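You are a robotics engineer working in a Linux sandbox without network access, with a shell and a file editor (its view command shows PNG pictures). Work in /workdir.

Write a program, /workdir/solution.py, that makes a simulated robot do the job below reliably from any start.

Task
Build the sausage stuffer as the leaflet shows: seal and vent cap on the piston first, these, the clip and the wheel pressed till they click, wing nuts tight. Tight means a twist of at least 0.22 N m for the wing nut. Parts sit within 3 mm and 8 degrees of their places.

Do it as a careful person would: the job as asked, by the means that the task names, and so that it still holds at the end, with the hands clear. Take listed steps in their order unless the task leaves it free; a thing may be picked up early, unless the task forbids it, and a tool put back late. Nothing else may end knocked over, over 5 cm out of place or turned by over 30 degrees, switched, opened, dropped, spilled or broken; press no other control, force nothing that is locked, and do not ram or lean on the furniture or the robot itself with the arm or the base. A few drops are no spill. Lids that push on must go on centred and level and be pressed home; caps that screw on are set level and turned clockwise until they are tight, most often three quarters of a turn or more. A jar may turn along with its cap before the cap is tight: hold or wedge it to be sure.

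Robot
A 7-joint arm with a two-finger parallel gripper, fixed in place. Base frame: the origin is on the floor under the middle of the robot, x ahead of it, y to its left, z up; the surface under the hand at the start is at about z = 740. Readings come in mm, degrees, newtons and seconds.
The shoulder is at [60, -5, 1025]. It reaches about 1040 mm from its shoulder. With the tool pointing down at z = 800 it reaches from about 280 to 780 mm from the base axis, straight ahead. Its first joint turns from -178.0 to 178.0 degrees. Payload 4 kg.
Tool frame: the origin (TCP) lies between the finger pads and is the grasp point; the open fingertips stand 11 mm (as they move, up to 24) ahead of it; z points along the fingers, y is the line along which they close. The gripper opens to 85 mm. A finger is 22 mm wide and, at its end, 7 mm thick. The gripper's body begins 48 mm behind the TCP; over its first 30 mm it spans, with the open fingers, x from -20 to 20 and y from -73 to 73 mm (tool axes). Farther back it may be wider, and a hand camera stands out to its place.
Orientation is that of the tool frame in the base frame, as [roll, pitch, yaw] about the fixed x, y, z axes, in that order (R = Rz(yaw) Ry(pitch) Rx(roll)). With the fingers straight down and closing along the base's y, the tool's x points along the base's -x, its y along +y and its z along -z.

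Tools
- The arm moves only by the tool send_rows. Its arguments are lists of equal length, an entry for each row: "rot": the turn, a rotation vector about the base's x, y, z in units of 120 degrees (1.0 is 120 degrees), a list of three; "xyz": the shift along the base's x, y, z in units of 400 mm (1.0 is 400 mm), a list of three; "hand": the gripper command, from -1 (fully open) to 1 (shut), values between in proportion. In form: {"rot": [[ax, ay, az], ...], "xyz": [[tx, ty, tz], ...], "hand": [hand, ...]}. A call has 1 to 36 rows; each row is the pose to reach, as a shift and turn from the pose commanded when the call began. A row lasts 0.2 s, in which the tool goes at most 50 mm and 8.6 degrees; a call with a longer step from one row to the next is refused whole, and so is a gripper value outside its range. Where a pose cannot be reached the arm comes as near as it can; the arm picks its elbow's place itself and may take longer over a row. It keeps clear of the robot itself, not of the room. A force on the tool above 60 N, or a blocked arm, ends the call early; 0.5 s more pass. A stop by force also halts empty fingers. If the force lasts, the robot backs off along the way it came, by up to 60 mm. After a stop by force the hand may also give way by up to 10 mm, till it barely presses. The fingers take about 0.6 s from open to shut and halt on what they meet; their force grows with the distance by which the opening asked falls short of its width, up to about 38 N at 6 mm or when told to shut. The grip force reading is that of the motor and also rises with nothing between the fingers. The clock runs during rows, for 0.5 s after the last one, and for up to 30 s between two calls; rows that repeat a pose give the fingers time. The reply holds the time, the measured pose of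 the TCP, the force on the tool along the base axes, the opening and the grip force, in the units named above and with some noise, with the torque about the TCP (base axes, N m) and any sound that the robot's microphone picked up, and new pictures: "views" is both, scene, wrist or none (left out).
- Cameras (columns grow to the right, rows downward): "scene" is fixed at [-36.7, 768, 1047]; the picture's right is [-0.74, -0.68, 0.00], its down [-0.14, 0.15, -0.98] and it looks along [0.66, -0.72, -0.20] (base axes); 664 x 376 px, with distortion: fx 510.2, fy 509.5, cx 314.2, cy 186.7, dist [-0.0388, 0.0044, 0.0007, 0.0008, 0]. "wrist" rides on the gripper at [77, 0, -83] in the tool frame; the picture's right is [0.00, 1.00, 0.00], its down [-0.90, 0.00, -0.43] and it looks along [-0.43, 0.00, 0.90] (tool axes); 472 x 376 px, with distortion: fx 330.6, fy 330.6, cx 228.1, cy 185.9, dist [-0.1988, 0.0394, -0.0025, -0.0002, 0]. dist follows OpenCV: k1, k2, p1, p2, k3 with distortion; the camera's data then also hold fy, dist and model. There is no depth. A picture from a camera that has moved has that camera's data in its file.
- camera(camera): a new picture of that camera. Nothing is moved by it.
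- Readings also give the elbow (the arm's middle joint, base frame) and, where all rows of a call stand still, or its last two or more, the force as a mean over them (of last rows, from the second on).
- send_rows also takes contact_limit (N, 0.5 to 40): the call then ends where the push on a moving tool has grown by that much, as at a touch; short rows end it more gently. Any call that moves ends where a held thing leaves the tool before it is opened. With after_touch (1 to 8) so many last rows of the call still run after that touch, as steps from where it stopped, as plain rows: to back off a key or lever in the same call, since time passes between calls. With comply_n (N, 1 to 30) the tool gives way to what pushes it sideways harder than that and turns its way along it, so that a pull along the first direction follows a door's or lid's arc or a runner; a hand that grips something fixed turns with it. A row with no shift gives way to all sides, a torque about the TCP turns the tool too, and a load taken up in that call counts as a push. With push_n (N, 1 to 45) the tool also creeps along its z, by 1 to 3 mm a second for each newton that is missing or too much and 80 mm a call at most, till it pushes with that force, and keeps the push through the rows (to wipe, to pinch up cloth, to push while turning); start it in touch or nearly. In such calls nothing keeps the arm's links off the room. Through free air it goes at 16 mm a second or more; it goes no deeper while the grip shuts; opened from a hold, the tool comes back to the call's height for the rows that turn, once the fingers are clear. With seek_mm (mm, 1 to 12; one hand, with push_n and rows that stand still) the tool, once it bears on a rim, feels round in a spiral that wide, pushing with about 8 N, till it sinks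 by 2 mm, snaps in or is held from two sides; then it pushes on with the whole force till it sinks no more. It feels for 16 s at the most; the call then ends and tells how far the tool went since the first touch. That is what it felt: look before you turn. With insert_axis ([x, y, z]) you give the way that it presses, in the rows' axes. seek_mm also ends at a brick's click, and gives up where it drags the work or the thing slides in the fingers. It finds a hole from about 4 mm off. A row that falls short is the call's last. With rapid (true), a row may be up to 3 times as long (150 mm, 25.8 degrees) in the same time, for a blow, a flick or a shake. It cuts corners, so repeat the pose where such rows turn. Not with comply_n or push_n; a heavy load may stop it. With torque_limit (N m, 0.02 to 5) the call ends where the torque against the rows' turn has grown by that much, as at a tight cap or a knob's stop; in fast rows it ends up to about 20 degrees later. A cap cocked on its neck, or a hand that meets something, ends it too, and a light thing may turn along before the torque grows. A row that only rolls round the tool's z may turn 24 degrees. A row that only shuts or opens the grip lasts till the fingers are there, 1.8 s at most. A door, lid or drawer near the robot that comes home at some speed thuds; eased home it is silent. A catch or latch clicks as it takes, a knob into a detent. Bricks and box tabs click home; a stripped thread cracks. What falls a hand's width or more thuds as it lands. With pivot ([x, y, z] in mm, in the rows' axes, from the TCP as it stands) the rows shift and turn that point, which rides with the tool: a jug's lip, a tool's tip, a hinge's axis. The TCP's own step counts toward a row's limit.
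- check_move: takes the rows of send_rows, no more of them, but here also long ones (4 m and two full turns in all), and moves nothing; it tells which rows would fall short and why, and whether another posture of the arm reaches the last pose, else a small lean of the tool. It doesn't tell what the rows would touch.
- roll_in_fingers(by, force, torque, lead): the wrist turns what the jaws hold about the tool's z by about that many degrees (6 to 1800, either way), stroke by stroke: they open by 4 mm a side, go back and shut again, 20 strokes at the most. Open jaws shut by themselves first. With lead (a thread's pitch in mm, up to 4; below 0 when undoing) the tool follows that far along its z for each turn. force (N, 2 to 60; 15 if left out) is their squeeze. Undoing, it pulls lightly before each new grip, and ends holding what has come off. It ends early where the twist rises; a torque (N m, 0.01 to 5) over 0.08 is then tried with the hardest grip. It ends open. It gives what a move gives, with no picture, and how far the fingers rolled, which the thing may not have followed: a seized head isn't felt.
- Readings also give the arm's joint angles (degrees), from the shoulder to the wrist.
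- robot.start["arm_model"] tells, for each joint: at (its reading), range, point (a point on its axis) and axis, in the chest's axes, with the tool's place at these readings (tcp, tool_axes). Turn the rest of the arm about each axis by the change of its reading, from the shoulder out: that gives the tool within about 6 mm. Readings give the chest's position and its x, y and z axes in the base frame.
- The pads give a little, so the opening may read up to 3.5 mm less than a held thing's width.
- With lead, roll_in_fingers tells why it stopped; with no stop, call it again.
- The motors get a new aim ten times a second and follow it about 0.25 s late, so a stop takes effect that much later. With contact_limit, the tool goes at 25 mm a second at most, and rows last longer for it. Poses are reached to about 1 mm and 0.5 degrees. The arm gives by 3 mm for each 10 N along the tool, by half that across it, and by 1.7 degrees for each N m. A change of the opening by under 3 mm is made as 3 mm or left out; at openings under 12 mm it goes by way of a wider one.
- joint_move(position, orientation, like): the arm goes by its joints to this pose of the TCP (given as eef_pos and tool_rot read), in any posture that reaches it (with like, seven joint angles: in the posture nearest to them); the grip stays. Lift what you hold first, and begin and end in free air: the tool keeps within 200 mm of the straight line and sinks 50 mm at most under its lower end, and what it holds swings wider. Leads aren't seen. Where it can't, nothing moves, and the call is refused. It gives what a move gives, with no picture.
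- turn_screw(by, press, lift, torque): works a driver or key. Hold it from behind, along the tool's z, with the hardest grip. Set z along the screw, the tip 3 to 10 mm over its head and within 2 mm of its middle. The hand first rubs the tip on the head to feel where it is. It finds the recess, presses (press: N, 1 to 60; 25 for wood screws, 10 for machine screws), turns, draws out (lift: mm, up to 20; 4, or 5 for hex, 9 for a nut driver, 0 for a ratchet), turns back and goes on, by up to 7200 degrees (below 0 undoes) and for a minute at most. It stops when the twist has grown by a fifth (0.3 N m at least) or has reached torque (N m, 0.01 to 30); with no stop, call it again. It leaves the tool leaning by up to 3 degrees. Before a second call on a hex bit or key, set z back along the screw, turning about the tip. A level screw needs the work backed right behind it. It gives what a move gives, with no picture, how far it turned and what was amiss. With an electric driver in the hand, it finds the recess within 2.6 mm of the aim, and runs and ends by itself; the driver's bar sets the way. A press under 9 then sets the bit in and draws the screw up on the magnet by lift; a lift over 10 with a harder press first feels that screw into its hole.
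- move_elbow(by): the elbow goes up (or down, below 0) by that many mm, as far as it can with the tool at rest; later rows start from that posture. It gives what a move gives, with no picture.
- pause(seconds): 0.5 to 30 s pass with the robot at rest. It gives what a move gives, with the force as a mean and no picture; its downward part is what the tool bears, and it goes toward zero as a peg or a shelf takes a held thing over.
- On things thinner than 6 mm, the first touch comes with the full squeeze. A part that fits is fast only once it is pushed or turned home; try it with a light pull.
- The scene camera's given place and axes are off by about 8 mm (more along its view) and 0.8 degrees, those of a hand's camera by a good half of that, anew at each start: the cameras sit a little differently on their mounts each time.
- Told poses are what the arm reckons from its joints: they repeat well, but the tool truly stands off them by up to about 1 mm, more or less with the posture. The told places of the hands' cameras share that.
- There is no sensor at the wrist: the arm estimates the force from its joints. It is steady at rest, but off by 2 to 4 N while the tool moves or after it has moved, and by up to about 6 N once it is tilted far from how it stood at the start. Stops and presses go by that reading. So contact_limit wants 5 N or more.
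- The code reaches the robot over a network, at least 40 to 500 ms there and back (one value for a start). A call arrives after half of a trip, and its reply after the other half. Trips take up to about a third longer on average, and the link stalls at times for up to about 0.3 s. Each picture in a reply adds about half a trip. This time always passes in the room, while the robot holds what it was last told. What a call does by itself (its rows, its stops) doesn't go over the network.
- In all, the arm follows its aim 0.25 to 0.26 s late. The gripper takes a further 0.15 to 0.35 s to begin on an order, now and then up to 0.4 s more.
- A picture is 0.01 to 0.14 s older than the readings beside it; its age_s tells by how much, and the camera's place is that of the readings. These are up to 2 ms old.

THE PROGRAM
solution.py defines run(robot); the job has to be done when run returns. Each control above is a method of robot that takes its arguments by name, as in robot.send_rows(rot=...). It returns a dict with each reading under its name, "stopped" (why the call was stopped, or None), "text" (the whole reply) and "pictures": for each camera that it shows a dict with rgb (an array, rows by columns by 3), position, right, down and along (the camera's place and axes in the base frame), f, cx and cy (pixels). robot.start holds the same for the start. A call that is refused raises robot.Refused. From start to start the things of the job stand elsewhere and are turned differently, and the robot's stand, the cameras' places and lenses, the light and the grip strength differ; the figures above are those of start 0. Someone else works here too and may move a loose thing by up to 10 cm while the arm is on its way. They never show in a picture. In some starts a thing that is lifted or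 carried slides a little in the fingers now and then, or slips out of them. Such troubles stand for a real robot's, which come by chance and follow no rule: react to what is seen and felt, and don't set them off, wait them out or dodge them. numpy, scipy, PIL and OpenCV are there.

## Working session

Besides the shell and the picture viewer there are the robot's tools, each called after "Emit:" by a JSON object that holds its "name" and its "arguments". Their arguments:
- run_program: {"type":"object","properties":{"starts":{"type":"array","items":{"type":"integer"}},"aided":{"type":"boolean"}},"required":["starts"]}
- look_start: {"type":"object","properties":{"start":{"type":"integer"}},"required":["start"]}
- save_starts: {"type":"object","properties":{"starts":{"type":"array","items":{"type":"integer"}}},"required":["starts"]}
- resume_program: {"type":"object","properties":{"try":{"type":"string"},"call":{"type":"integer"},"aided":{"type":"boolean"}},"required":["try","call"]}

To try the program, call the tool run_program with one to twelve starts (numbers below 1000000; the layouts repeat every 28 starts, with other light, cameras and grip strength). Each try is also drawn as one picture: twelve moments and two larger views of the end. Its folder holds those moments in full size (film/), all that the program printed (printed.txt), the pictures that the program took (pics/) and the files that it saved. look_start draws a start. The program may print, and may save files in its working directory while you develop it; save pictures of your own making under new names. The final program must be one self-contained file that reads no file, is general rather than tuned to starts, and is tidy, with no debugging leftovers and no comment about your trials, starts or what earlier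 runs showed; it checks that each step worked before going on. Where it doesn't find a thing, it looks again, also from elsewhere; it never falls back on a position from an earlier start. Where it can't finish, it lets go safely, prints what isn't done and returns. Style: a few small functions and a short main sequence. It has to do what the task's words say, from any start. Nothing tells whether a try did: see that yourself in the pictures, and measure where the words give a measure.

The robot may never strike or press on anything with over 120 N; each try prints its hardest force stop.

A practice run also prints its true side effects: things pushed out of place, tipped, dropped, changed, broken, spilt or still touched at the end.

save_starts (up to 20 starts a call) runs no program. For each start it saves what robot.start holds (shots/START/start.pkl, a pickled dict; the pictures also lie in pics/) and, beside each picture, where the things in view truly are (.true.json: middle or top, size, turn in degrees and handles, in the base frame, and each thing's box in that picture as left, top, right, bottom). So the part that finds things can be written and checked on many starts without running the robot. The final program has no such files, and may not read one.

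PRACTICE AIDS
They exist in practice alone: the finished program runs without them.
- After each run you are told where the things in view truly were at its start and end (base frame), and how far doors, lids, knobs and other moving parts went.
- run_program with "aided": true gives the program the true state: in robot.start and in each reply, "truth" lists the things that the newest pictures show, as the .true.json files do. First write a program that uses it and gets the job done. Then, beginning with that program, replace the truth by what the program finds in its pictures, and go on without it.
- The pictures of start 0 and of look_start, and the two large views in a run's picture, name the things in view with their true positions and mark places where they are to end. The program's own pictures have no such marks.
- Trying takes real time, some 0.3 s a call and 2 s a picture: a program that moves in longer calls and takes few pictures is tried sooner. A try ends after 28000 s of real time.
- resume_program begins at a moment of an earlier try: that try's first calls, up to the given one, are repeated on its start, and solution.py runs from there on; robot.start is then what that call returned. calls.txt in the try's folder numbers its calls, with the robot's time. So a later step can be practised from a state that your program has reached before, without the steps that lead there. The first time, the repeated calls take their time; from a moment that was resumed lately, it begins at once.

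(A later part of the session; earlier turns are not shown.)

```bash
cd /workdir; cat src/d_vision.py src/e_search.py src/f_plan.py
```

```text
# ---------------------------------------------------------------- pictures

class Shot:
    """A picture of the hand camera. Things in it are pairs of a mesh and a pose."""

    def __init__(self, picture, tool, gap):
        self.picture, self.tool, self.fingers = picture, tool, (gripper(round(gap), False), tool)
        self.image = cv2.GaussianBlur(picture['rgb'].astype(np.float32), (0, 0), 0.7)
        self.camera = np.eye(4)
        self.camera[:3] = np.transpose([picture[key] for key in ('right', 'down', 'along', 'position')])

    def pixels(self, points, pose=np.eye(4)):
        """Where points, given in a frame with that pose, lie in the picture."""
        points = put(inv(self.camera) @ pose, points)
        x, y = np.moveaxis(np.clip(points[..., :2] / np.maximum(points[..., 2:], 1), -1.2, 1.2), -1, 0)
        p, (k1, k2, p1, p2, _) = self.picture, self.picture['dist']
        r = x * x + y * y
        gain = 1 + k1 * r + k2 * r * r
        return np.stack([p['cx'] + p['f'] * (x * gain + 2 * p1 * x * y + p2 * (r + 2 * x * x)),
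                         p['cy'] + p['fy'] * (y * gain + p1 * (r + 2 * y * y) + 2 * p2 * x * y)], -1)

    def shows(self, pixels):
        return ((pixels > 3) & (pixels < np.array(self.image.shape[1::-1]) - 4)).all(-1)

    def cover(self, things, margin=2):
        """The mask of the pixels that the things cover."""
        mask = np.zeros(self.image.shape[:2], np.uint8)
        for mesh, pose in things:
            for quad in self.pixels(mesh.quads, pose).round().astype(np.int32):
                cv2.fillConvexPoly(mask, quad, 1)
        return cv2.dilate(mask, np.ones((2 * margin + 1,) * 2)) > 0

    def coloured(self, colour, table):
        """The mask of the pixels that have this colour."""
        r, g, b = np.moveaxis(np.log((cv2.GaussianBlur(self.image, (0, 0), 0.7) + 6) / (table + 6)), -1, 0)
        return np.all([(low < tone) & (tone < high) for tone, (low, high) in zip((r - g, b - g, g), colour)], 0)

    def sees(self, points, mesh, pose, others):
        """Which of the mesh's points are in the picture, and not hidden."""
        seen = self.shows(self.pixels(points, pose))
        for blind, at in (self.fingers, (mesh, pose), *others):
            seen[seen] = ~blind.hides(put(inv(at), self.camera[:3, 3]), put(inv(at) @ pose, points[seen]))
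        return seen

    def fill(self, mask, mesh, pose, others):
        """The share of the mesh's visible surface that lies in the mask."""
        points = mesh.surface(2)
        pixels = self.pixels(points[self.sees(points, mesh, pose, others)], pose).round().astype(int)
        return mask[pixels[:, 1], pixels[:, 0]].sum() / (len(pixels) + 10)

    def edges(self, mesh, pose, others):
        """The mesh's visible edge points, their pixels and the edges' normals in the picture."""
        eye = put(inv(pose), self.camera[:3, 3])
        scale = norm(eye) / self.picture['f']
        points, along = mesh.outline(eye, 3 * scale)
        pixels = self.pixels(points, pose)
        along = self.pixels(points + along * scale, pose) - pixels
        seen = self.sees(points, mesh, pose, others) & (norm(along, axis=1) > 0.3)
        return points[seen], pixels[seen], along[seen, ::-1] * (1, -1) / norm(along[seen], axis=1, keepdims=True)

    @cached_property
    def grain(self):
        """For each pixel, the doubled angle of its gradient as a vector, whose length nears 1 on an edge."""
        y, x = np.gradient(self.image, axis=(0, 1)) / np.sqrt(self.image.mean(2, keepdims=True) + 20)
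        xx, xy, yy = (cv2.GaussianBlur(term.sum(2), (0, 0), 0.6) for term in (x * x, x * y, y * y))
        return np.dstack([xx - yy, 2 * xy]) * (~self.cover([self.fingers]) / (xx + yy + 0.15))[..., None]

    def rate(self, pixels, normals):
        """How clearly an edge with that normal lies at each pixel (up to 1)."""
        x, y = normals.T
        return (sample(self.grain, pixels) * np.c_[x * x - y * y, 2 * x * y]).sum(-1)

    def seek(self, pixels, normals, reach):
        """How far along each normal the likeliest edge lies, and how strong it is."""
        marks = np.arange(-reach - 1, reach + 1.1, 0.5)
        lines = pixels[:, None] + marks[:, None] * normals[:, None]
        shade = np.mean([sample(self.image, lines + normals[:, None, ::-1] * (side, -side), cv2.INTER_CUBIC)
                         for side in (-1.2, 0, 1.2)], 0)
        slope = norm(shade[:, 2:] - shade[:, :-2], axis=2) / np.sqrt(shade[:, 1:-1].mean(2).clip(0) + 20)
        a, b, c, marks = slope[:, :-2], slope[:, 1:-1], slope[:, 2:], marks[2:-2]
        merit = np.where((b >= a) & (b > c), np.sqrt(b) * np.exp(-(marks / reach) ** 2), 0)
        best = np.arange(len(pixels)), merit.argmax(1)
        a, b, c = a[best], b[best], c[best]
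        return marks[best[1]] + (a - c) / np.minimum(a - 2 * b + c, -1e-6) / 4, np.where(merit[best] > 0, b, 0)


def sample(image, pixels, kind=cv2.INTER_LINEAR):
    """The image's values at a table of pixels; zero outside it."""
    return cv2.remap(image.astype(np.float32), pixels.astype(np.float32), None, kind)


def scan(mesh, pose, shots, others, shifts):
    """For each of the shifts, how many of the mesh's edges it puts on those of the pictures."""
    merit = -norm(shifts, axis=1) / 10
    for shot in shots:
        points, _, normals = shot.edges(mesh, pose, others)
        if len(points):
            merit += shot.rate(shot.pixels(put(pose, points) + shifts[:, None]), normals).sum(1)
    return merit


def fit(mesh, shots, others, place, spread, start, reaches):
    """Finds the numbers x, each about zero within its spread, at which the mesh's edges at the pose place(x, shot)
    lie on those of the pictures. Also tells what share of its edges were found there."""
    x = np.divide(start, np.maximum(spread, 1e-6))
    for reach in reaches:
        rows = [np.zeros((0, len(x) + 2))]
        for shot in shots:
            points, pixels, normals = shot.edges(mesh, place(x * spread, shot), others)
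            if len(points):
                nudged = (place((x + dx) * spread, shot) for dx in np.eye(len(x)) / 100)
                slopes = [100 * ((shot.pixels(points, pose) - pixels) * normals).sum(1) for pose in nudged]
                rows.append(np.column_stack([*slopes, *shot.seek(pixels, normals, reach)]))
        *slopes, offsets, strengths = np.vstack(rows).T
        slopes, trust, step = np.array(slopes), np.minimum(strengths / 0.6, 1) ** 2, 0 * x
        for k in range(6):
            weights = trust / (1 + ((offsets - step @ slopes) / (reach / (3 + k) + 0.15)) ** 2) / 4
            step = np.linalg.solve(slopes * weights @ slopes.T + np.eye(len(x)), slopes * weights @ offsets - x)
        x += step
    return x * spread, (trust * np.exp(-(offsets - step @ slopes) ** 2)).sum() / (len(trust) + 10)


SLIDING = 20, 20, 0, 0, 0, 20            # how far a part can be off on the table: along x, y, z and about them
TUMBLING = 20, 20, 3, 3, 3, 20           # the same where it may lie on something else
SLIPPING = 2.5, 0.8, 2.5, 1, 4, 1        # the same in the fingers, in the tool's axes
FINE = 4, 3, 2, 2


def align(mesh, pose, shots, others, spread=SLIDING, axes=None):
    """The pose near the given one that the pictures show, and how well they show it (0 to 1)."""
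    axes = frame(pose[:3, 3]) if axes is None else axes
    shots = [shot for shot in shots if shot.shows(shot.pixels(mesh.corners, pose)).any()]

    def place(x, shot=None):
        return axes @ twist(x) @ inv(axes) @ pose
    shifts = grid(*(np.arange(-n, n + 1) for n in np.minimum(np.multiply(spread[:3], 3.2), 8).astype(int))).reshape(-1, 3)
    turns = grid(*((0, -2, 2, -4, 4, -6, 6) if s > 3 else [0] for s in spread[3:])).reshape(-1, 3)
    merits = np.array([scan(mesh, place(np.r_[0, 0, 0, turn]), shots, others, shifts @ axes[:3, :3].T) for turn in turns])
    turn, shift = np.unravel_index(merits.argmax(), merits.shape)
    starts = {(0,) * 6, (*shifts[shift], *turns[turn])}
    reaches = (8, 6) * (spread is TUMBLING) + FINE
    x, match = max((fit(mesh, shots, others, place, spread, start, reaches) for start in starts), key=lambda found: found[1])
    return place(x), match * (1.4 if mesh.clear else 1)


def calibrate(pose, shots):
    """The stand's pose, and the error in the camera's told place, from views of the stand."""
    def place(x, shot):
        return shot.camera @ inv(twist(x[6:])) @ inv(shot.camera) @ moved(pose, x[:6])
    x, match = fit(STAND.mesh, shots, [], place, SLIDING + (8, 8, 8, 1, 1, 1), np.zeros(12), (14, 12, 10, 8, 6) + FINE)
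    return moved(pose, x[:6]), twist(x[6:]), match


def orient(part, poses, shots, others, angles=range(0, 360, 3), least=-np.inf):
    """One of the poses, turned about the part's axis so that one of its marks lies where the pictures show it;
    if none shows with more than the least merit, the first pose is turned by the first of the angles."""
    def merit(mark, pose):
        seen = [(shot, *shot.edges(mark, pose, [(part.mesh, pose), *others])[1:]) for shot in shots]
        return sum((shot.rate(pixels[None], normals) - 0.25).sum() for shot, pixels, normals in seen if len(pixels))
    options = product(part.marks, (pose @ spin(angle) for pose in poses for angle in angles))
    return max(options, key=lambda pair: max(least, merit(*pair)))[1]


def hollow(pose, shots):
    """How much darker than its rim the middle of the lying cap's end is: over 0.7 at a hole, and just 0.7 if unseen."""
    shot = min(shots, key=lambda shot: put(inv(pose), shot.camera[:3, 3])[2])
    eye = put(inv(pose), shot.camera[:3, 3])
    if -eye[2] < 0.45 * norm(eye):
        return 0.7
    face = grid(np.arange(-2.5, 2.6, 0.5), np.arange(-6, 6.1, 0.5), [0])[:, :, 0]
    blue = cv2.blur(sample(shot.image, shot.pixels(face, pose))[..., 2], (3, 3)) + 4
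    return np.log(np.minimum(blue[:, :8].max(1), blue[:, -8:].max(1)) / blue[:, 9:-9].min(1)).max()
# ---------------------------------------------------------------- searching the table

CORNER, CELLS = np.array([150, -500]), (900, 1400)           # of the table's maps, whose cells are 1 mm wide


def plane(height, middle=CORNER, radius=np.inf):
    """Points 2 mm apart at that height above the table: all over it, or around a middle."""
    low, high = np.maximum(CORNER, middle[:2] - radius), np.minimum(CORNER + CELLS, middle[:2] + radius)
    return grid(np.arange(low[0], high[0], 2), np.arange(low[1], high[1], 2), [TABLE + height])[:, :, 0]


def table_colour(shots):
    """The commonest colour ahead of the robot."""
    ahead = plane(0, np.array([590, 200]), 200)[::3, ::3]
    colours = np.vstack([sample(shot.image, shot.pixels(ahead))[shot.shows(shot.pixels(ahead))] for shot in shots])
    tints = np.log(colours[:, ::2] + 6) - np.log(colours[:, 1:2] + 6)
    counts, *marks = np.histogram2d(*tints.T, bins=[np.arange(-1, 1, 0.04)] * 2)
    peak = [mark[k] + 0.02 for mark, k in zip(marks, np.unravel_index(counts.argmax(), counts.shape))]
    return np.median(colours[norm(tints - peak, axis=1) < 0.06], axis=0)


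def spot(part, rest, shots, others, table, middle=CORNER, radius=np.inf):
    """The likeliest poses of the part in that rest, with how well its colour fills its outline and the table's surrounds it."""
    body = put(rest, part.mesh.surface(1.5))
    body = body[body[:, 2] < 26]
    centre = (body.min(0) + body.max(0)) / 2
    points, sums = plane(centre[2], middle, radius), 0
    for shot in shots:
        own = np.any([shot.coloured(piece.colour, table) for piece in [part] + [SEAL, CAP] * (part is PISTON)], 0)
        masks = own, shot.coloured(GREEN, table), np.ones(own.shape)
        sums += sample(np.dstack(masks) * ~shot.cover([shot.fingers, *others])[..., None], shot.pixels(points))
    own, green, _ = np.moveaxis(2 * sums / (sums[..., 2:] + 0.1) - 1, -1, 0)
    yaws, merits = range(0, 360, 360 if part in (SEAL, PISTON) and rest is part.rest else 10), []
    for yaw in yaws:
        half = int(norm(body - centre, axis=1).max() / 2) + 8
        inside = np.zeros((2 * half + 1,) * 2, np.float32)
        inside[tuple((put(spin(yaw), body - centre)[:, :2] / 2 + half).round().astype(int).T)] = 1
        halo = cv2.dilate(inside, np.ones((13, 13))) - cv2.dilate(inside, np.ones((5, 5)))
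        merits.append(cv2.filter2D(own, -1, inside / inside.sum()) + cv2.filter2D(green / 3 - own, -1, halo / halo.sum()))
    merits = np.array(merits) / 2.33
    for _ in range(3):
        turn, x, y = np.unravel_index(merits.argmax(), merits.shape)
        for k in range(turn, turn - len(yaws), -3):
            if k == turn or merits[k, x, y] > max(0.5, merits[turn, x, y] - 0.12):
                yield frame(points[x, y], (0, 0, yaws[k])) @ frame(-centre) @ rest, merits[turn, x, y]
        merits[:, norm(points - points[x, y], axis=2) < 25] = -1


def chart(shots, things, table):
    """A height map of what else stands on the table: each spot is as high as no picture sees past it."""
    def seen(masks, level):
        return np.any([sample(mask, shot.pixels(plane(level))) > 0.5 for mask, shot in zip(masks, shots)], 0)
    greens = [cv2.morphologyEx(np.uint8(shot.coloured(GREEN, table) & ~shot.cover([shot.fingers])), cv2.MORPH_OPEN, np.ones((3, 3)))
              for shot in shots]
    outlines, _ = cv2.findContours(cv2.erode(np.uint8(seen(greens, 0)), np.ones((9, 9))), cv2.RETR_EXTERNAL, cv2.CHAIN_APPROX_SIMPLE)
    taken = cv2.fillConvexPoly(np.zeros(plane(0).shape[:2], np.uint8), cv2.convexHull(max(outlines, key=cv2.contourArea)), 1)
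    heights, clear = TABLE - 1 + np.float32(taken), [green | shot.cover(things, 4) for green, shot in zip(greens, shots)]
    for low, high in pairwise((4, 25, 50, 90, 140, 200, 270)):
        taken = cv2.morphologyEx(taken & ~seen(clear, low), cv2.MORPH_OPEN, np.ones((5, 5)))
        heights[taken > 0] = TABLE + high
    return heights.repeat(2, 0).repeat(2, 1)
# ---------------------------------------------------------------- room to move

BLOCKED = 100                            # the cost of each loose part that is in the way
SLACK = 16                               # how much wider than a part the fingers come down on it


def cells(points):
    return tuple(np.clip((points[:, :2] - CORNER).round().astype(int), 0, np.subtract(CELLS, 1)).T)


class Room:
    """Height maps of the table with things on it, one with a tight margin and one with a wide one."""

    def __init__(self, clutter, things, movable):
        heights, owners = clutter.copy(), np.uint8(clutter > TABLE) * 255
        for part, (mesh, pose) in things.items():
            points = put(pose, mesh.surface(1.5))
            np.maximum.at(heights, cells(points), np.float32(points[:, 2]))
            owners[cells(points)] = KIT.index(part) if part in movable else 255
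        margin = cv2.getStructuringElement(cv2.MORPH_ELLIPSE, (7, 7))
        self.tight, self.owners = cv2.dilate(heights, margin), cv2.dilate(owners, margin)
        self.wide, self.known = cv2.dilate(heights, np.ones((25, 25))), {}

    def hits(self, points):
        """The movable parts that lie at or above the points; None stands for anything else."""
        owners = self.owners[cells(points)][points[:, 2] < self.tight[cells(points)]]
        return [KIT[k] if 0 < k < len(KIT) else None for k in np.unique(owners)]

    def cost(self, pose, opening, load=None):
        """How awkward it is to bring the hand straight down to the pose; infinite if it cannot be done."""
        key = opening, (pose.round(2) + 0).tobytes()
            self.known[key] = np.inf
            if (worst := strain(pose, cruising(pose, load))) < 1:
                points = reach_of(pose, opening)
                if None not in (hits := self.hits(points)):
                    near = (points[:, 2] < self.wide[cells(points)] + 8).sum()
                    self.known[key] = worst ** 6 + np.sqrt(near) / 30 + BLOCKED * len(hits)

    def gripping(self, part, pose, grips, slack=SLACK):
        """The cost of each grip on the part at that pose."""
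        return np.array([grip.cost + self.cost(pose @ grip.pose, grip.width + slack, put(inv(grip.pose), part.mesh.bounds))
                         for grip in grips])

    def seating(self, part, host):
        """The cost of each way round (rows) and grip (columns) of seating the part on its host at that pose."""
        costs = np.array([self.gripping(part, up(host, part.short) @ seat, part.grips, 10) for seat in seats(part)])
        return costs + (self.tamping(part, host).min() if part.short else 0)

    def tamping(self, part, host):
        return self.gripping(part, up(host, 4) @ part.seat, part.tamps, 0)

    def spots(self, part, rest, shunned):
        """Free places for the part in that rest, the best first, away from the shunned point."""
        points = plane(0)[::8, ::8].reshape(-1, 3)
        clearance = cv2.distanceTransform(np.uint8(self.tight == TABLE), cv2.DIST_L2, 5)[cells(points)]
        slack = np.minimum(clearance, norm(points - shunned, axis=1) - 110)
        slack -= norm(put(rest, part.mesh.corners)[:, :2], axis=1).max()
        merit = np.minimum(slack, 45) - abs(norm((points - SHOULDER)[:, :2], axis=1) - 530) / 5
        merit[slack < 8] = -np.inf
        while np.isfinite(merit.max()):
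            yield (point := points[merit.argmax()])
            merit[norm(points - point, axis=1) < 45] = -np.inf


def reach_of(pose, opening):
    """Points all over the hand at that pose."""
    return put(pose, gripper(round(min(opening, OPEN))).surface(6))


def seats(part):
    return [part.seat @ spin(way) for way in part.ways]


def cheapest(options, costs, complaint):
    if not np.isfinite(costs).any():
        raise Trouble(complaint)
    return options[np.argmin(costs)]


def viewpoint(room, target, distance, yaw, tilt):
    """A pose from which the hand camera faces the target, as near to the wish as there is room for."""
    wishes = product(range(-135, 181, 45), range(-75, 76, 25), range(-50, 51, 10), (0, 40, 90))
    for roll, turn, lean, back in sorted(wishes, key=lambda wish: norm(np.divide(wish, (130, 25, 8, 50)))):
        view = frame(target) @ hand(heading(*target - SHOULDER) + yaw + turn, tilt + lean) @ twist(np.r_[0, 0, 0, LENS_AXIS * roll])
        pose = view @ frame(-LENS - LENS_AXIS * (distance + back))
        if room.cost(up(pose, -15), OPEN) < 1 and strain(pose, pose) < 1:
            return pose
    raise Trouble('there is no room to look')


def within_reach(stand):
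    """The stand's pose, drawn toward the robot until the hand can work straight down on it."""
    offsets = (put(stand, [(0, 0, 0), (62, 0, 0), (-62, 0, 0)]) - SHOULDER) * (1, 1, 0)
    excess = (norm(offsets, axis=1) - (635, 665, 665)).max()
    return frame(-offsets[0] / norm(offsets[0]) * (excess + 5)) @ stand if excess > 0 else stand
```

```bash
cd /workdir; cat src/g_scene.py src/h_fitter.py src/i_main.py
```

```text
# ---------------------------------------------------------------- keeping track of the parts

FAN = [(460, -15), (460, 10), (460, 35), (460, 58), (700, 50), (700, 33), (700, 16), (700, -1), (700, -18)]
STAND_VIEWS = [(290, 90, 20), (290, 0, 0), (250, 0, 55), (250, -60, 45), (290, -90, 20)]
SEEN = 0.35                              # the least match at which a part counts as seen
VIVID = SEAL, CAP, CLIP, WHEEL           # the parts whose colour sets them off from what they sit on


class Scene:
    """What the hand camera has shown of the table."""

    def __init__(self, arm):
        self.arm, self.mount, self.table = arm, np.eye(4), None
        self.clutter = np.full(CELLS, TABLE, np.float32)
        self.poses, self.fitted = {}, ()                     # of the loose parts; the parts that sit on their hosts
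        self.upset = set()                                   # the parts that may have fallen over

    def mesh(self, part):
        return joined(part, self.fitted)

    def things(self, *left_out):
        return {part: (self.mesh(part), pose) for part, pose in self.poses.items() if part not in left_out}

    def room(self, *left_out, fixed=()):
        return Room(self.clutter, self.things(*left_out), set(KIT) - {STAND, *fixed})

    def middle(self, part):
        return np.minimum(put(self.poses[part], part.mesh.bounds.mean(0)), (np.inf, np.inf, TABLE + 25))

    def fall(self, part):
        """How the part has fallen over, if it has."""
        ways = rests(part)
        return max(ways, key=lambda fall: ways[fall][2, :3] @ self.poses[part][2, :3])

    def ready(self, part):
        """Tells whether the part lies flat on the table in its usual rest."""
        return norm(self.poses[part][2] - up(part.rest, TABLE)[2]) < 0.1

    def hemmed(self, part, stand):
        """Tells whether the hand could not get at the part once the stuffer, at that pose, is built up to it."""
        room = Room(self.clutter, {STAND: (joined(STAND, tuple(KIT[1:KIT.index(part)])), stand)}, ())
        return np.isinf(room.gripping(part, self.poses[part], [*part.grips, *part.spares]).min())

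    def shoot(self):
        shot = Shot(self.arm.picture(), self.arm.pose, self.arm.gap)
        shot.camera = shot.camera @ self.mount
        return shot

    def look(self, target, distance, yaw, tilt):
        self.arm.rise()
        self.arm.grip(OPEN)
        self.arm.travel(viewpoint(self.room(), target, distance, yaw, tilt))
        return self.shoot()

    def sweep(self, offset):
        """Pictures from high above, all over the table."""
        self.arm.rise()
        self.arm.grip(OPEN)
        shots = []
        for radius, angle in FAN:
            below = frame((*SHOULDER[:2], TABLE), (0, 0, angle + offset)) @ frame((radius, 0, 0))
            self.arm.travel(below @ hand(0, 25) @ frame(-LENS - LENS_AXIS * 430))
            shots.append(self.shoot())
        return shots

    def adjust(self, shots):
        """Corrects the camera's place, in these and all later pictures, by what they show of the stand."""
        self.poses[STAND], error, match = calibrate(self.poses[STAND], shots)
        if match < 0.4:
            raise Trouble('the stand is not seen clearly')
        self.mount = self.mount @ error
        for shot in shots:
            shot.camera = shot.camera @ error

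    def begin(self, attempt):
        """Finds the stand, sets the camera right by it, and finds the other parts."""
        shots = self.sweep(4 * attempt)
        self.table, self.poses = table_colour(shots), {}
        self.poses[STAND] = max((calibrate(pose, shots) for pose, _ in spot(STAND, STAND.rest, shots, [], self.table)),
                                key=lambda found: found[2])[0]
        self.adjust(shots)
        self.survey(shots)
        self.adjust(shots + [self.look(put(self.poses[STAND], (0, -10, 60)), *view) for view in STAND_VIEWS])

    def survey(self, shots):
        """Finds the loose parts anew, and what else is on the table."""
        self.poses = {STAND: self.poses[STAND]}
        for part in BARREL, PISTON, CROSSHEAD, SEAL, WHEEL, NOZZLE, CLIP, CAP, *NUTS:
            if part not in self.fitted:
                self.locate(part, shots, self.poses[STAND][:3, 3], 520)
        self.clutter = chart(shots, self.things().values(), self.table)

    def locate(self, part, shots, middle, radius, sides=()):
        """Searches pictures from above for the part, around the middle; tells whether it is there.
        With pictures from the sides, it can also be found lying askew on something else."""
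        upset, others, found = part in self.upset, self.things(part), []
        if upset and part.colour is not STAND.colour:
            others[STAND] = Mesh(*self.mesh(STAND).solids[1:]), self.poses[STAND]            # it may lie on the stand's plate
        for rest in rests(part).values() if upset else [part.rest]:
            for start, fill in spot(part, rest, shots, others.values(), self.table, middle, radius):
                for lift, spread in [(0, SLIDING), (7, TUMBLING)][:(fill > 0.4) * (1 + bool(sides))]:
                    pose, match = align(self.mesh(part), up(start, lift), [*shots, *sides], others.values(), spread)
                    if match > SEEN and fill + match > 0.9:
                        found.append((match + fill / (3 if upset else 1) - 0.1 * bool(lift), up(pose, 1.5 * bool(lift))))
        if found:
            self.poses[part] = max(found, key=lambda entry: entry[0])[1]
        return bool(found)

    def refine(self, part, shots, spread=SLIDING):
        pose, match = align(self.mesh(part), self.poses[part], shots, self.things(part).values(), spread)
        if match < SEEN:
            raise Trouble(f'the {part.name} is not where it was')
        self.poses[part] = pose

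    def aim(self, part, shot):
        """Corrects the pose of the part's host by a close picture, paying no heed to what towers over the seat."""
        host, top = part.host, part.seat[2, 3] + part.hovers[0] + 20
        mesh = joined(host, tuple(other for other in self.fitted if put(other.seat, other.mesh.bounds)[:, 2].max() < top))
        pose, match = align(mesh, self.poses[host], [shot], self.things(host).values(), (3, 3, 0, 0, 0, 3 if host.marks else 0.5))
        if match < 0.25:
            raise Trouble(f'the {host.name} is not where it was')
        self.poses[host] = pose

    def glimpse(self, part):
        """A close picture of the part, if it is still at or near its last known place."""
        for distance in (400 if part is STAND else 230, 400) * (part in self.poses):
            shot = self.look(self.middle(part), distance, 0, 30)
            if self.locate(part, [shot], self.middle(part), 130):
                return shot

    def find(self, part):
        """Takes a close look at the part, searching the table for it if need be."""
        if not (shot := self.glimpse(part)):
            self.upset.add(part)
            self.survey(self.sweep(np.random.uniform(-8, 8)))
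            if not (shot := self.glimpse(part)):
                raise Trouble(f'the {part.name} is nowhere to be seen')
        if part in self.upset:
            middle = self.middle(part)
            sides = [self.look(middle, 220, *view) for view in ((-60, 55), (60, 55), (0, -5))]
            self.locate(part, [shot], middle, 70, sides)
            if part is BARREL:
                self.upend(self.register(part, [shot, *sides]))
        if self.ready(part) and (part.marks or part is CAP):
            self.face(part, shot)

    def register(self, part, shots):
        """Shifts the pictures' cameras so that all of them agree on where the part is."""
        for shot in shots:
            pose, _ = align(self.mesh(part), self.poses[part], [shot], self.things(part).values(), (4, 4, 0, 0, 0, 0))
            shot.camera = self.poses[part] @ inv(pose) @ shot.camera
        return shots

    def upend(self, shots):
        """Tells the barrel's ends apart by its outlet."""
        options = ends(BARREL, self.poses[BARREL])
        pose = orient(BARREL, options, shots, self.things(BARREL).values())
        self.poses[BARREL] = pose if abs(pose[2, 2]) > 0.7 else max(options, key=lambda end: end[:, 2] @ pose[:, 2])

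    def face(self, part, shot):
        """Finds out, from two more pictures, which way a round part or the cap faces."""
        middle = put(self.poses[part], (0, 0, 8))
        if part is CAP:
            yaw = (heading(*self.poses[part][:, 2]) - heading(*middle - SHOULDER) + 90) % 180 - 90
            shots = self.register(part, [shot] + [self.look(middle, 170, yaw, tilt) for tilt in (-15, 65)])
            self.poses[part] = max(ends(part, self.poses[part]), key=lambda pose: hollow(pose, shots))
        else:
            shots = self.register(part, [shot] + [self.look(middle, 250, 0, tilt) for tilt in (-10, 60)])
            self.poses[part] = orient(part, [self.poses[part]], shots, self.things(part).values())
        self.refine(part, shots, (2, 2, 0, 0, 0, 3))

    def confirm(self, part, seat):
        """Tells whether the part is seen on that seat: from where the hand is, or else from elsewhere."""
        self.fitted = tuple(other for other in self.fitted if other is not part)
        loose = dict(self.poses)
        self.poses[part] = pose = up(self.poses[part.host], part.short) @ seat
        for view in (None, (230, 0, 40), (230, 50, 15)):
            shot = self.look(put(pose, part.mesh.corners.mean(0)), *view) if view else self.shoot()
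            others = self.things(part).values()
            found, match = align(self.mesh(part), pose, [shot], others, (1, 1, 5, 1, 1, 5))
            fill = shot.fill(shot.coloured(part.colour, self.table), part.mesh, found, others)
            if match > 0.3 and fill > 0.4 if part in VIVID else match > 0.48:
                self.fitted += (part,)
                del self.poses[part]
                return True
        self.poses = loose
# ---------------------------------------------------------------- handling the parts

NUDGES = [(0, 0), (0, 0), (0.7, 0), (-0.7, 0), (0, 0.7), (0, -0.7), (1.5, 0), (-1.5, 0), (0, 1.5), (0, -1.5)]
TIGHT = 0.45                             # N m: what the task asks for, and a margin for the noise of the reading


class Fitter:
    """Carries the parts to their seats and fastens them."""

    def __init__(self, robot):
        self.arm = Arm(robot)
        self.scene = Scene(self.arm)
        self.part = self.held = self.origin = None           # the part in hand, its pose there, and where it was taken
        self.seats, self.clicked = {}, set()                 # the seats that parts were brought to; the parts that clicked
        self.nudges = {part: cycle(NUDGES) for part in KIT}

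    def take(self, part, grip):
        """Shuts the fingers on the part, and returns its pose in the tool frame."""
        arm, scene = self.arm, self.scene
        arm.rise()
        arm.grip(grip.width + SLACK)
        arm.travel(up(scene.poses[part] @ grip.pose, 50))
        scene.refine(part, [scene.shoot()], (20, 20, 0, 0, 0, 1 if part.marks else 10))
        goal = scene.poses[part] @ grip.pose
        arm.move(up(goal, 12), contact_limit=12)
        arm.settle(goal, contact_limit=10)
        arm.grip(grip.width - 8)
        if abs(arm.gap - grip.width) > 3.5:
            raise Trouble(f'the fingers missed the {part.name}')
        return twist(change(frame(), inv(arm.pose) @ goal) * (1, 0, 1, 0, 1, 0)) @ inv(grip.pose)

    def pick(self, part, grip):
        self.held = self.take(part, grip)
        self.part, self.origin = part, self.scene.poses[part]
        self.arm.load = put(self.held, part.mesh.bounds)

    def sight(self):
        """Checks whether the part has slid in the fingers, and returns the picture."""
        shot, mesh = self.scene.shoot(), self.scene.mesh(self.part)
        pose, match = align(mesh, shot.tool @ self.held, [shot], [], SLIPPING, shot.tool)
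        points, pixels, _ = shot.edges(mesh, shot.tool @ self.held, [])
        slid = norm(shot.pixels(points, pose) - pixels, axis=1).mean() > 2.5
        if match < (0.45 if slid else 0.25):
            raise Trouble(f'the {self.part.name} has shifted in the fingers')
        self.held = moved(self.held, change(self.held, inv(shot.tool) @ pose) * (slid, 1, slid, slid, slid, slid))
        if self.part is BARREL:
            self.held = self.held @ inv(pose) @ orient(BARREL, [pose], [shot], [], (0, *np.arange(-10, 10.1, 0.5)), least=3)
        self.scene.poses[self.part] = shot.tool @ self.held
        return shot

    def release(self):
        self.part = self.arm.load = None
        self.arm.grip(self.arm.gap + 10)
        self.arm.move(up(self.arm.pose, 50))

    def set_down(self, pose):
        self.arm.travel(up(pose @ inv(self.held), 14))
        self.arm.lower(17)
        self.arm.shift((0, 0, 0.7, 0, 0, 0))
        self.scene.poses[self.part] = pose
        self.release()

    def recover(self):
        """Puts back what the hand holds, or notes where it fell, and gets clear."""
        if self.arm.load is not None:
            part = self.part
            self.set_down(self.origin)
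            self.seats.pop(part, None)
        elif self.part:
            self.scene.poses[self.part] = frame((*self.arm.pose[:2, 3], TABLE)) @ self.part.rest
            self.scene.upset.add(self.part)
            self.part = None
        else:
            self.arm.grip(self.arm.gap + 10)
        self.arm.rise()

    def shelve(self, part, use=None, waiting=()):
        """Moves the part to a free place, lying so that use(room, pose) is low; or else what keeps the hand from it."""
        room, rest, grips = self.scene.room(part, fixed=waiting), part.rest, [*part.grips, *part.spares]
        if fall := self.scene.fall(part):
            if room.gripping(part, self.scene.poses[part], fall.turns).min() < BLOCKED:
                rest, grips, use = fall.onto, fall.turns, lambda room, pose: 0
            else:
                rest, grips, use = fall.rest, fall.holds, lambda room, pose: room.gripping(part, pose, fall.turns).min()
        costs = room.gripping(part, self.scene.poses[part], grips)
        if costs.min() >= BLOCKED:
            grip = cheapest(grips, costs, f'the {part.name} cannot be gripped')
            return self.clear(room.hits(reach_of(self.scene.poses[part] @ grip.pose, grip.width + SLACK)), *waiting, part)
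        grips, costs = zip(*((grip, cost) for grip, cost in zip(grips, costs) if cost < BLOCKED))
        use = use or (lambda room, pose: room.gripping(part, pose, part.grips).min())
        options = []
        for point in islice(room.spots(part, rest, put(within_reach(self.scene.poses[STAND]), (0, -25, 0))), 10):
            for pose in (frame(point, (0, 0, yaw)) @ rest for yaw in ROUND):
                if (later := use(room, pose)) < BLOCKED:
                    totals = 2 * later + room.gripping(part, pose, grips) + costs
                    options += [(totals.min(), pose, grips[totals.argmin()])] * bool(totals.min() < BLOCKED)
            if any(option[0] < 5 for option in options):
                break
        _, pose, grip = cheapest(options, [option[0] for option in options], f'there is no place for the {part.name}')
        self.pick(part, grip)
        self.set_down(pose)

    def clear(self, blockers, *waiting):
        """Moves the first of these parts out of the way."""
        self.scene.find(blockers[0])
        self.shelve(blockers[0], waiting=waiting)

    def right(self, part):
        """Finds the part and, if it has fallen over or onto something, puts it right."""
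        for _ in range(7):
            self.scene.find(part)
            if self.scene.ready(part):
                return
            self.shelve(part)
        raise Trouble(f'the {part.name} keeps lying the wrong way')

    def draw_stand(self, attempt):
        """Slides the stand toward the robot if the hand cannot work straight down on it, and makes room around it."""
        scene = self.scene
        if attempt:
            scene.find(STAND)
        for _ in range(10):
            start, room = scene.poses[STAND], scene.room(STAND)
            step = change(start, end := within_reach(start))
            if hemmed := [part for part in scene.things(STAND) if scene.hemmed(part, end)]:
                self.clear(hemmed)
                continue
            if norm(step) < 1:
                return
            costs = scene.room().gripping(STAND, start, STAND.grips) + room.gripping(STAND, end, STAND.grips)
            grip = cheapest(STAND.grips, costs, 'the stand cannot be gripped')
            body = np.vstack([STAND.mesh.surface(3), reach_of(grip.pose, grip.width + SLACK)])
            swept = np.vstack([put(moved(start, step * share), body) for share in np.linspace(0, 1 + 10 / norm(step), 8)])
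            if blockers := [part for part in room.hits(swept) if part]:
                self.clear(blockers)
                continue
            self.take(STAND, grip)
            self.arm.move(moved(self.arm.pose, step), pace=5)
            self.release()
            scene.poses[STAND] = end
            scene.find(STAND)
        raise Trouble('there is still no room to work')

    def fetch(self, part):
        """Picks the part up with a grip that can seat it, making room first if need be; returns its seat."""
        scene, host = self.scene, part.host
        for _ in range(7):
            if host is not STAND:
                self.right(host)
            self.right(part)
            room = scene.room(part, fixed=[host])
            seating = room.seating(part, scene.poses[host])
            costs = seating + room.gripping(part, scene.poses[part], part.grips)
            if costs.min() < BLOCKED:
                way, grip = np.unravel_index(costs.argmin(), costs.shape)
                self.pick(part, part.grips[grip])
                return seats(part)[way]
            if seating.min() < BLOCKED:
                self.shelve(part, lambda room, pose: (seating + room.gripping(part, pose, part.grips)).min())
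            elif host is not STAND:
                self.shelve(host, lambda room, pose: room.seating(SEAL, pose).min() + room.seating(CAP, pose).min())
            else:
                seat, grip = cheapest(list(product(seats(part), part.grips)), seating.ravel(), 'its seat is out of reach')
                self.clear(room.hits(reach_of(up(scene.poses[host], part.short) @ seat @ grip.pose, grip.width + 10)))
        raise Trouble('there is no room to take it')

    def insert(self, part, seat):
        """Lines the held part up over its seat and lowers it in; returns the force reading in free air."""
        arm, scene = self.arm, self.scene

        def goal(height, nudge=(0, 0)):
            return scene.poses[part.host] @ frame((*nudge, height)) @ seat @ inv(self.held)
        arm.travel(goal(part.hovers[0]))
        self.seats[part] = seat
        for attempt, nudge in zip(range(8), self.nudges[part]):
            for height in part.hovers[-1 if attempt else 0:]:
                arm.move(goal(height))
                scene.aim(part, self.sight())
            arm.settle(goal(height, nudge), self.held[:3, 3])
            free = arm.force
            arm.lower(height - part.short + 5)
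            arm.bear(8 if part.feels else 3, free)
            if part.feels and change(goal(0), arm.pose)[2] > part.jam:
                arm.feel()
            if change(goal(0), arm.pose)[2] < part.jam:
                return free
            arm.move(up(arm.pose, 8))
        raise Trouble('it does not go in')

    def fit(self, part):
        """Brings the part to its seat and lets go of it there."""
        arm = self.arm
        self.seats.pop(part, None)
        seat, clicks = self.fetch(part), arm.clicks
        free = self.insert(part, seat)
        arm.load = None
        if part.push and arm.clicks == clicks:
            arm.bear(part.push, free)
        if part.short:
            arm.move(up(arm.pose, 1.5))
        else:
            arm.bear(1, free)
        self.release()
        if arm.clicks > clicks:
            self.clicked.add(part)

    def tamp(self, part):
        """Presses on the seated part with the fingertips until it clicks."""
        arm, scene, host = self.arm, self.scene, part.host
        press = cheapest(part.tamps, scene.room(fixed=KIT).tamping(part, scene.poses[host]), 'there is no room to press it')

        def goal(height):
            return up(scene.poses[host] @ part.seat @ press.pose, height)
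        arm.rise()
        arm.grip(press.width)
        arm.travel(goal(35))
        scene.aim(part, scene.shoot())
        arm.settle(goal(9))
        free, clicks = arm.force, arm.clicks
        arm.lower(13)
        arm.bear(34, free)
        arm.move(goal(35))
        if arm.clicks == clicks:
            raise Trouble('it has not clicked')
        self.clicked.add(part)

    def tighten(self, nut):
        """Turns the nut down its stud, half a turn at a stroke, until it is tight."""
        arm, scene, grip = self.arm, self.scene, nut.grips[0]
        arm.grip(46)
        arm.travel(up(scene.poses[STAND] @ self.seats[nut] @ grip.pose, 40))
        scene.aim(nut, scene.shoot())
        hold, snug = up(scene.poses[STAND] @ self.seats[nut] @ grip.pose, 1), False
        arm.move(hold)
        for _ in range(24):
            arm.turn(-180 * ((160 - arm.angles[6]) // 180), 20)
            arm.move(hold @ spin(heading(*(inv(hold) @ arm.pose)[:, 0])))
            free = arm.torque
            arm.grip(grip.width - 8)
            if arm.gap < grip.width - 4:
                raise Trouble('the fingers missed it')
            if snug and arm.wring(free + TIGHT):
                arm.grip(46)
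                return arm.move(up(arm.pose, 50))
            snug = arm.turn(min(180, arm.angles[6] + 160), 8, torque_limit=TIGHT)
            hold[:2, 3] = (hold[:2, 3] + arm.pose[:2, 3]) / 2        # the stud is midway between a stroke's ends
            arm.grip(46)
        raise Trouble('it does not get tight')

    def mount(self, part, attempt):
        """Seats the part, unless it already sits there, and fastens it."""
        if attempt:
            self.right(part.host)
        if not (part in self.seats and self.scene.confirm(part, self.seats[part])):
            self.fit(part)
            if not self.scene.confirm(part, self.seats[part]):
                raise Trouble('it is not on its seat')
        if part.tamps and part not in self.clicked:
            self.tamp(part)
        if part in NUTS:
            self.tighten(part)


# ---------------------------------------------------------------- the job

def persist(fitter, name, step):
    """Tries a step a few times, getting clear after each failure; tells whether it worked."""
    for attempt in range(8):
        try:
            if attempt:
                fitter.recover()
            step(attempt)
            return True
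        except (Trouble, fitter.arm.robot.Refused) as trouble:
            print(f'Trying to {name}: {trouble}.')
    return False


def run(robot):
    fitter = Fitter(robot)
    steps = [(f'fit the {part.name}', partial(fitter.mount, part)) for part in KIT[1:]]
    steps.insert(2, ('bring the stand within reach', fitter.draw_stand))
    steps.insert(0, ('find the parts', fitter.scene.begin))
    while steps and persist(fitter, *steps[0]):
        del steps[0]
    persist(fitter, 'get clear', lambda attempt: fitter.recover())
    print('Not done: ' + ', '.join(name for name, _ in steps) + '.' if steps else 'The sausage stuffer is built.')
```

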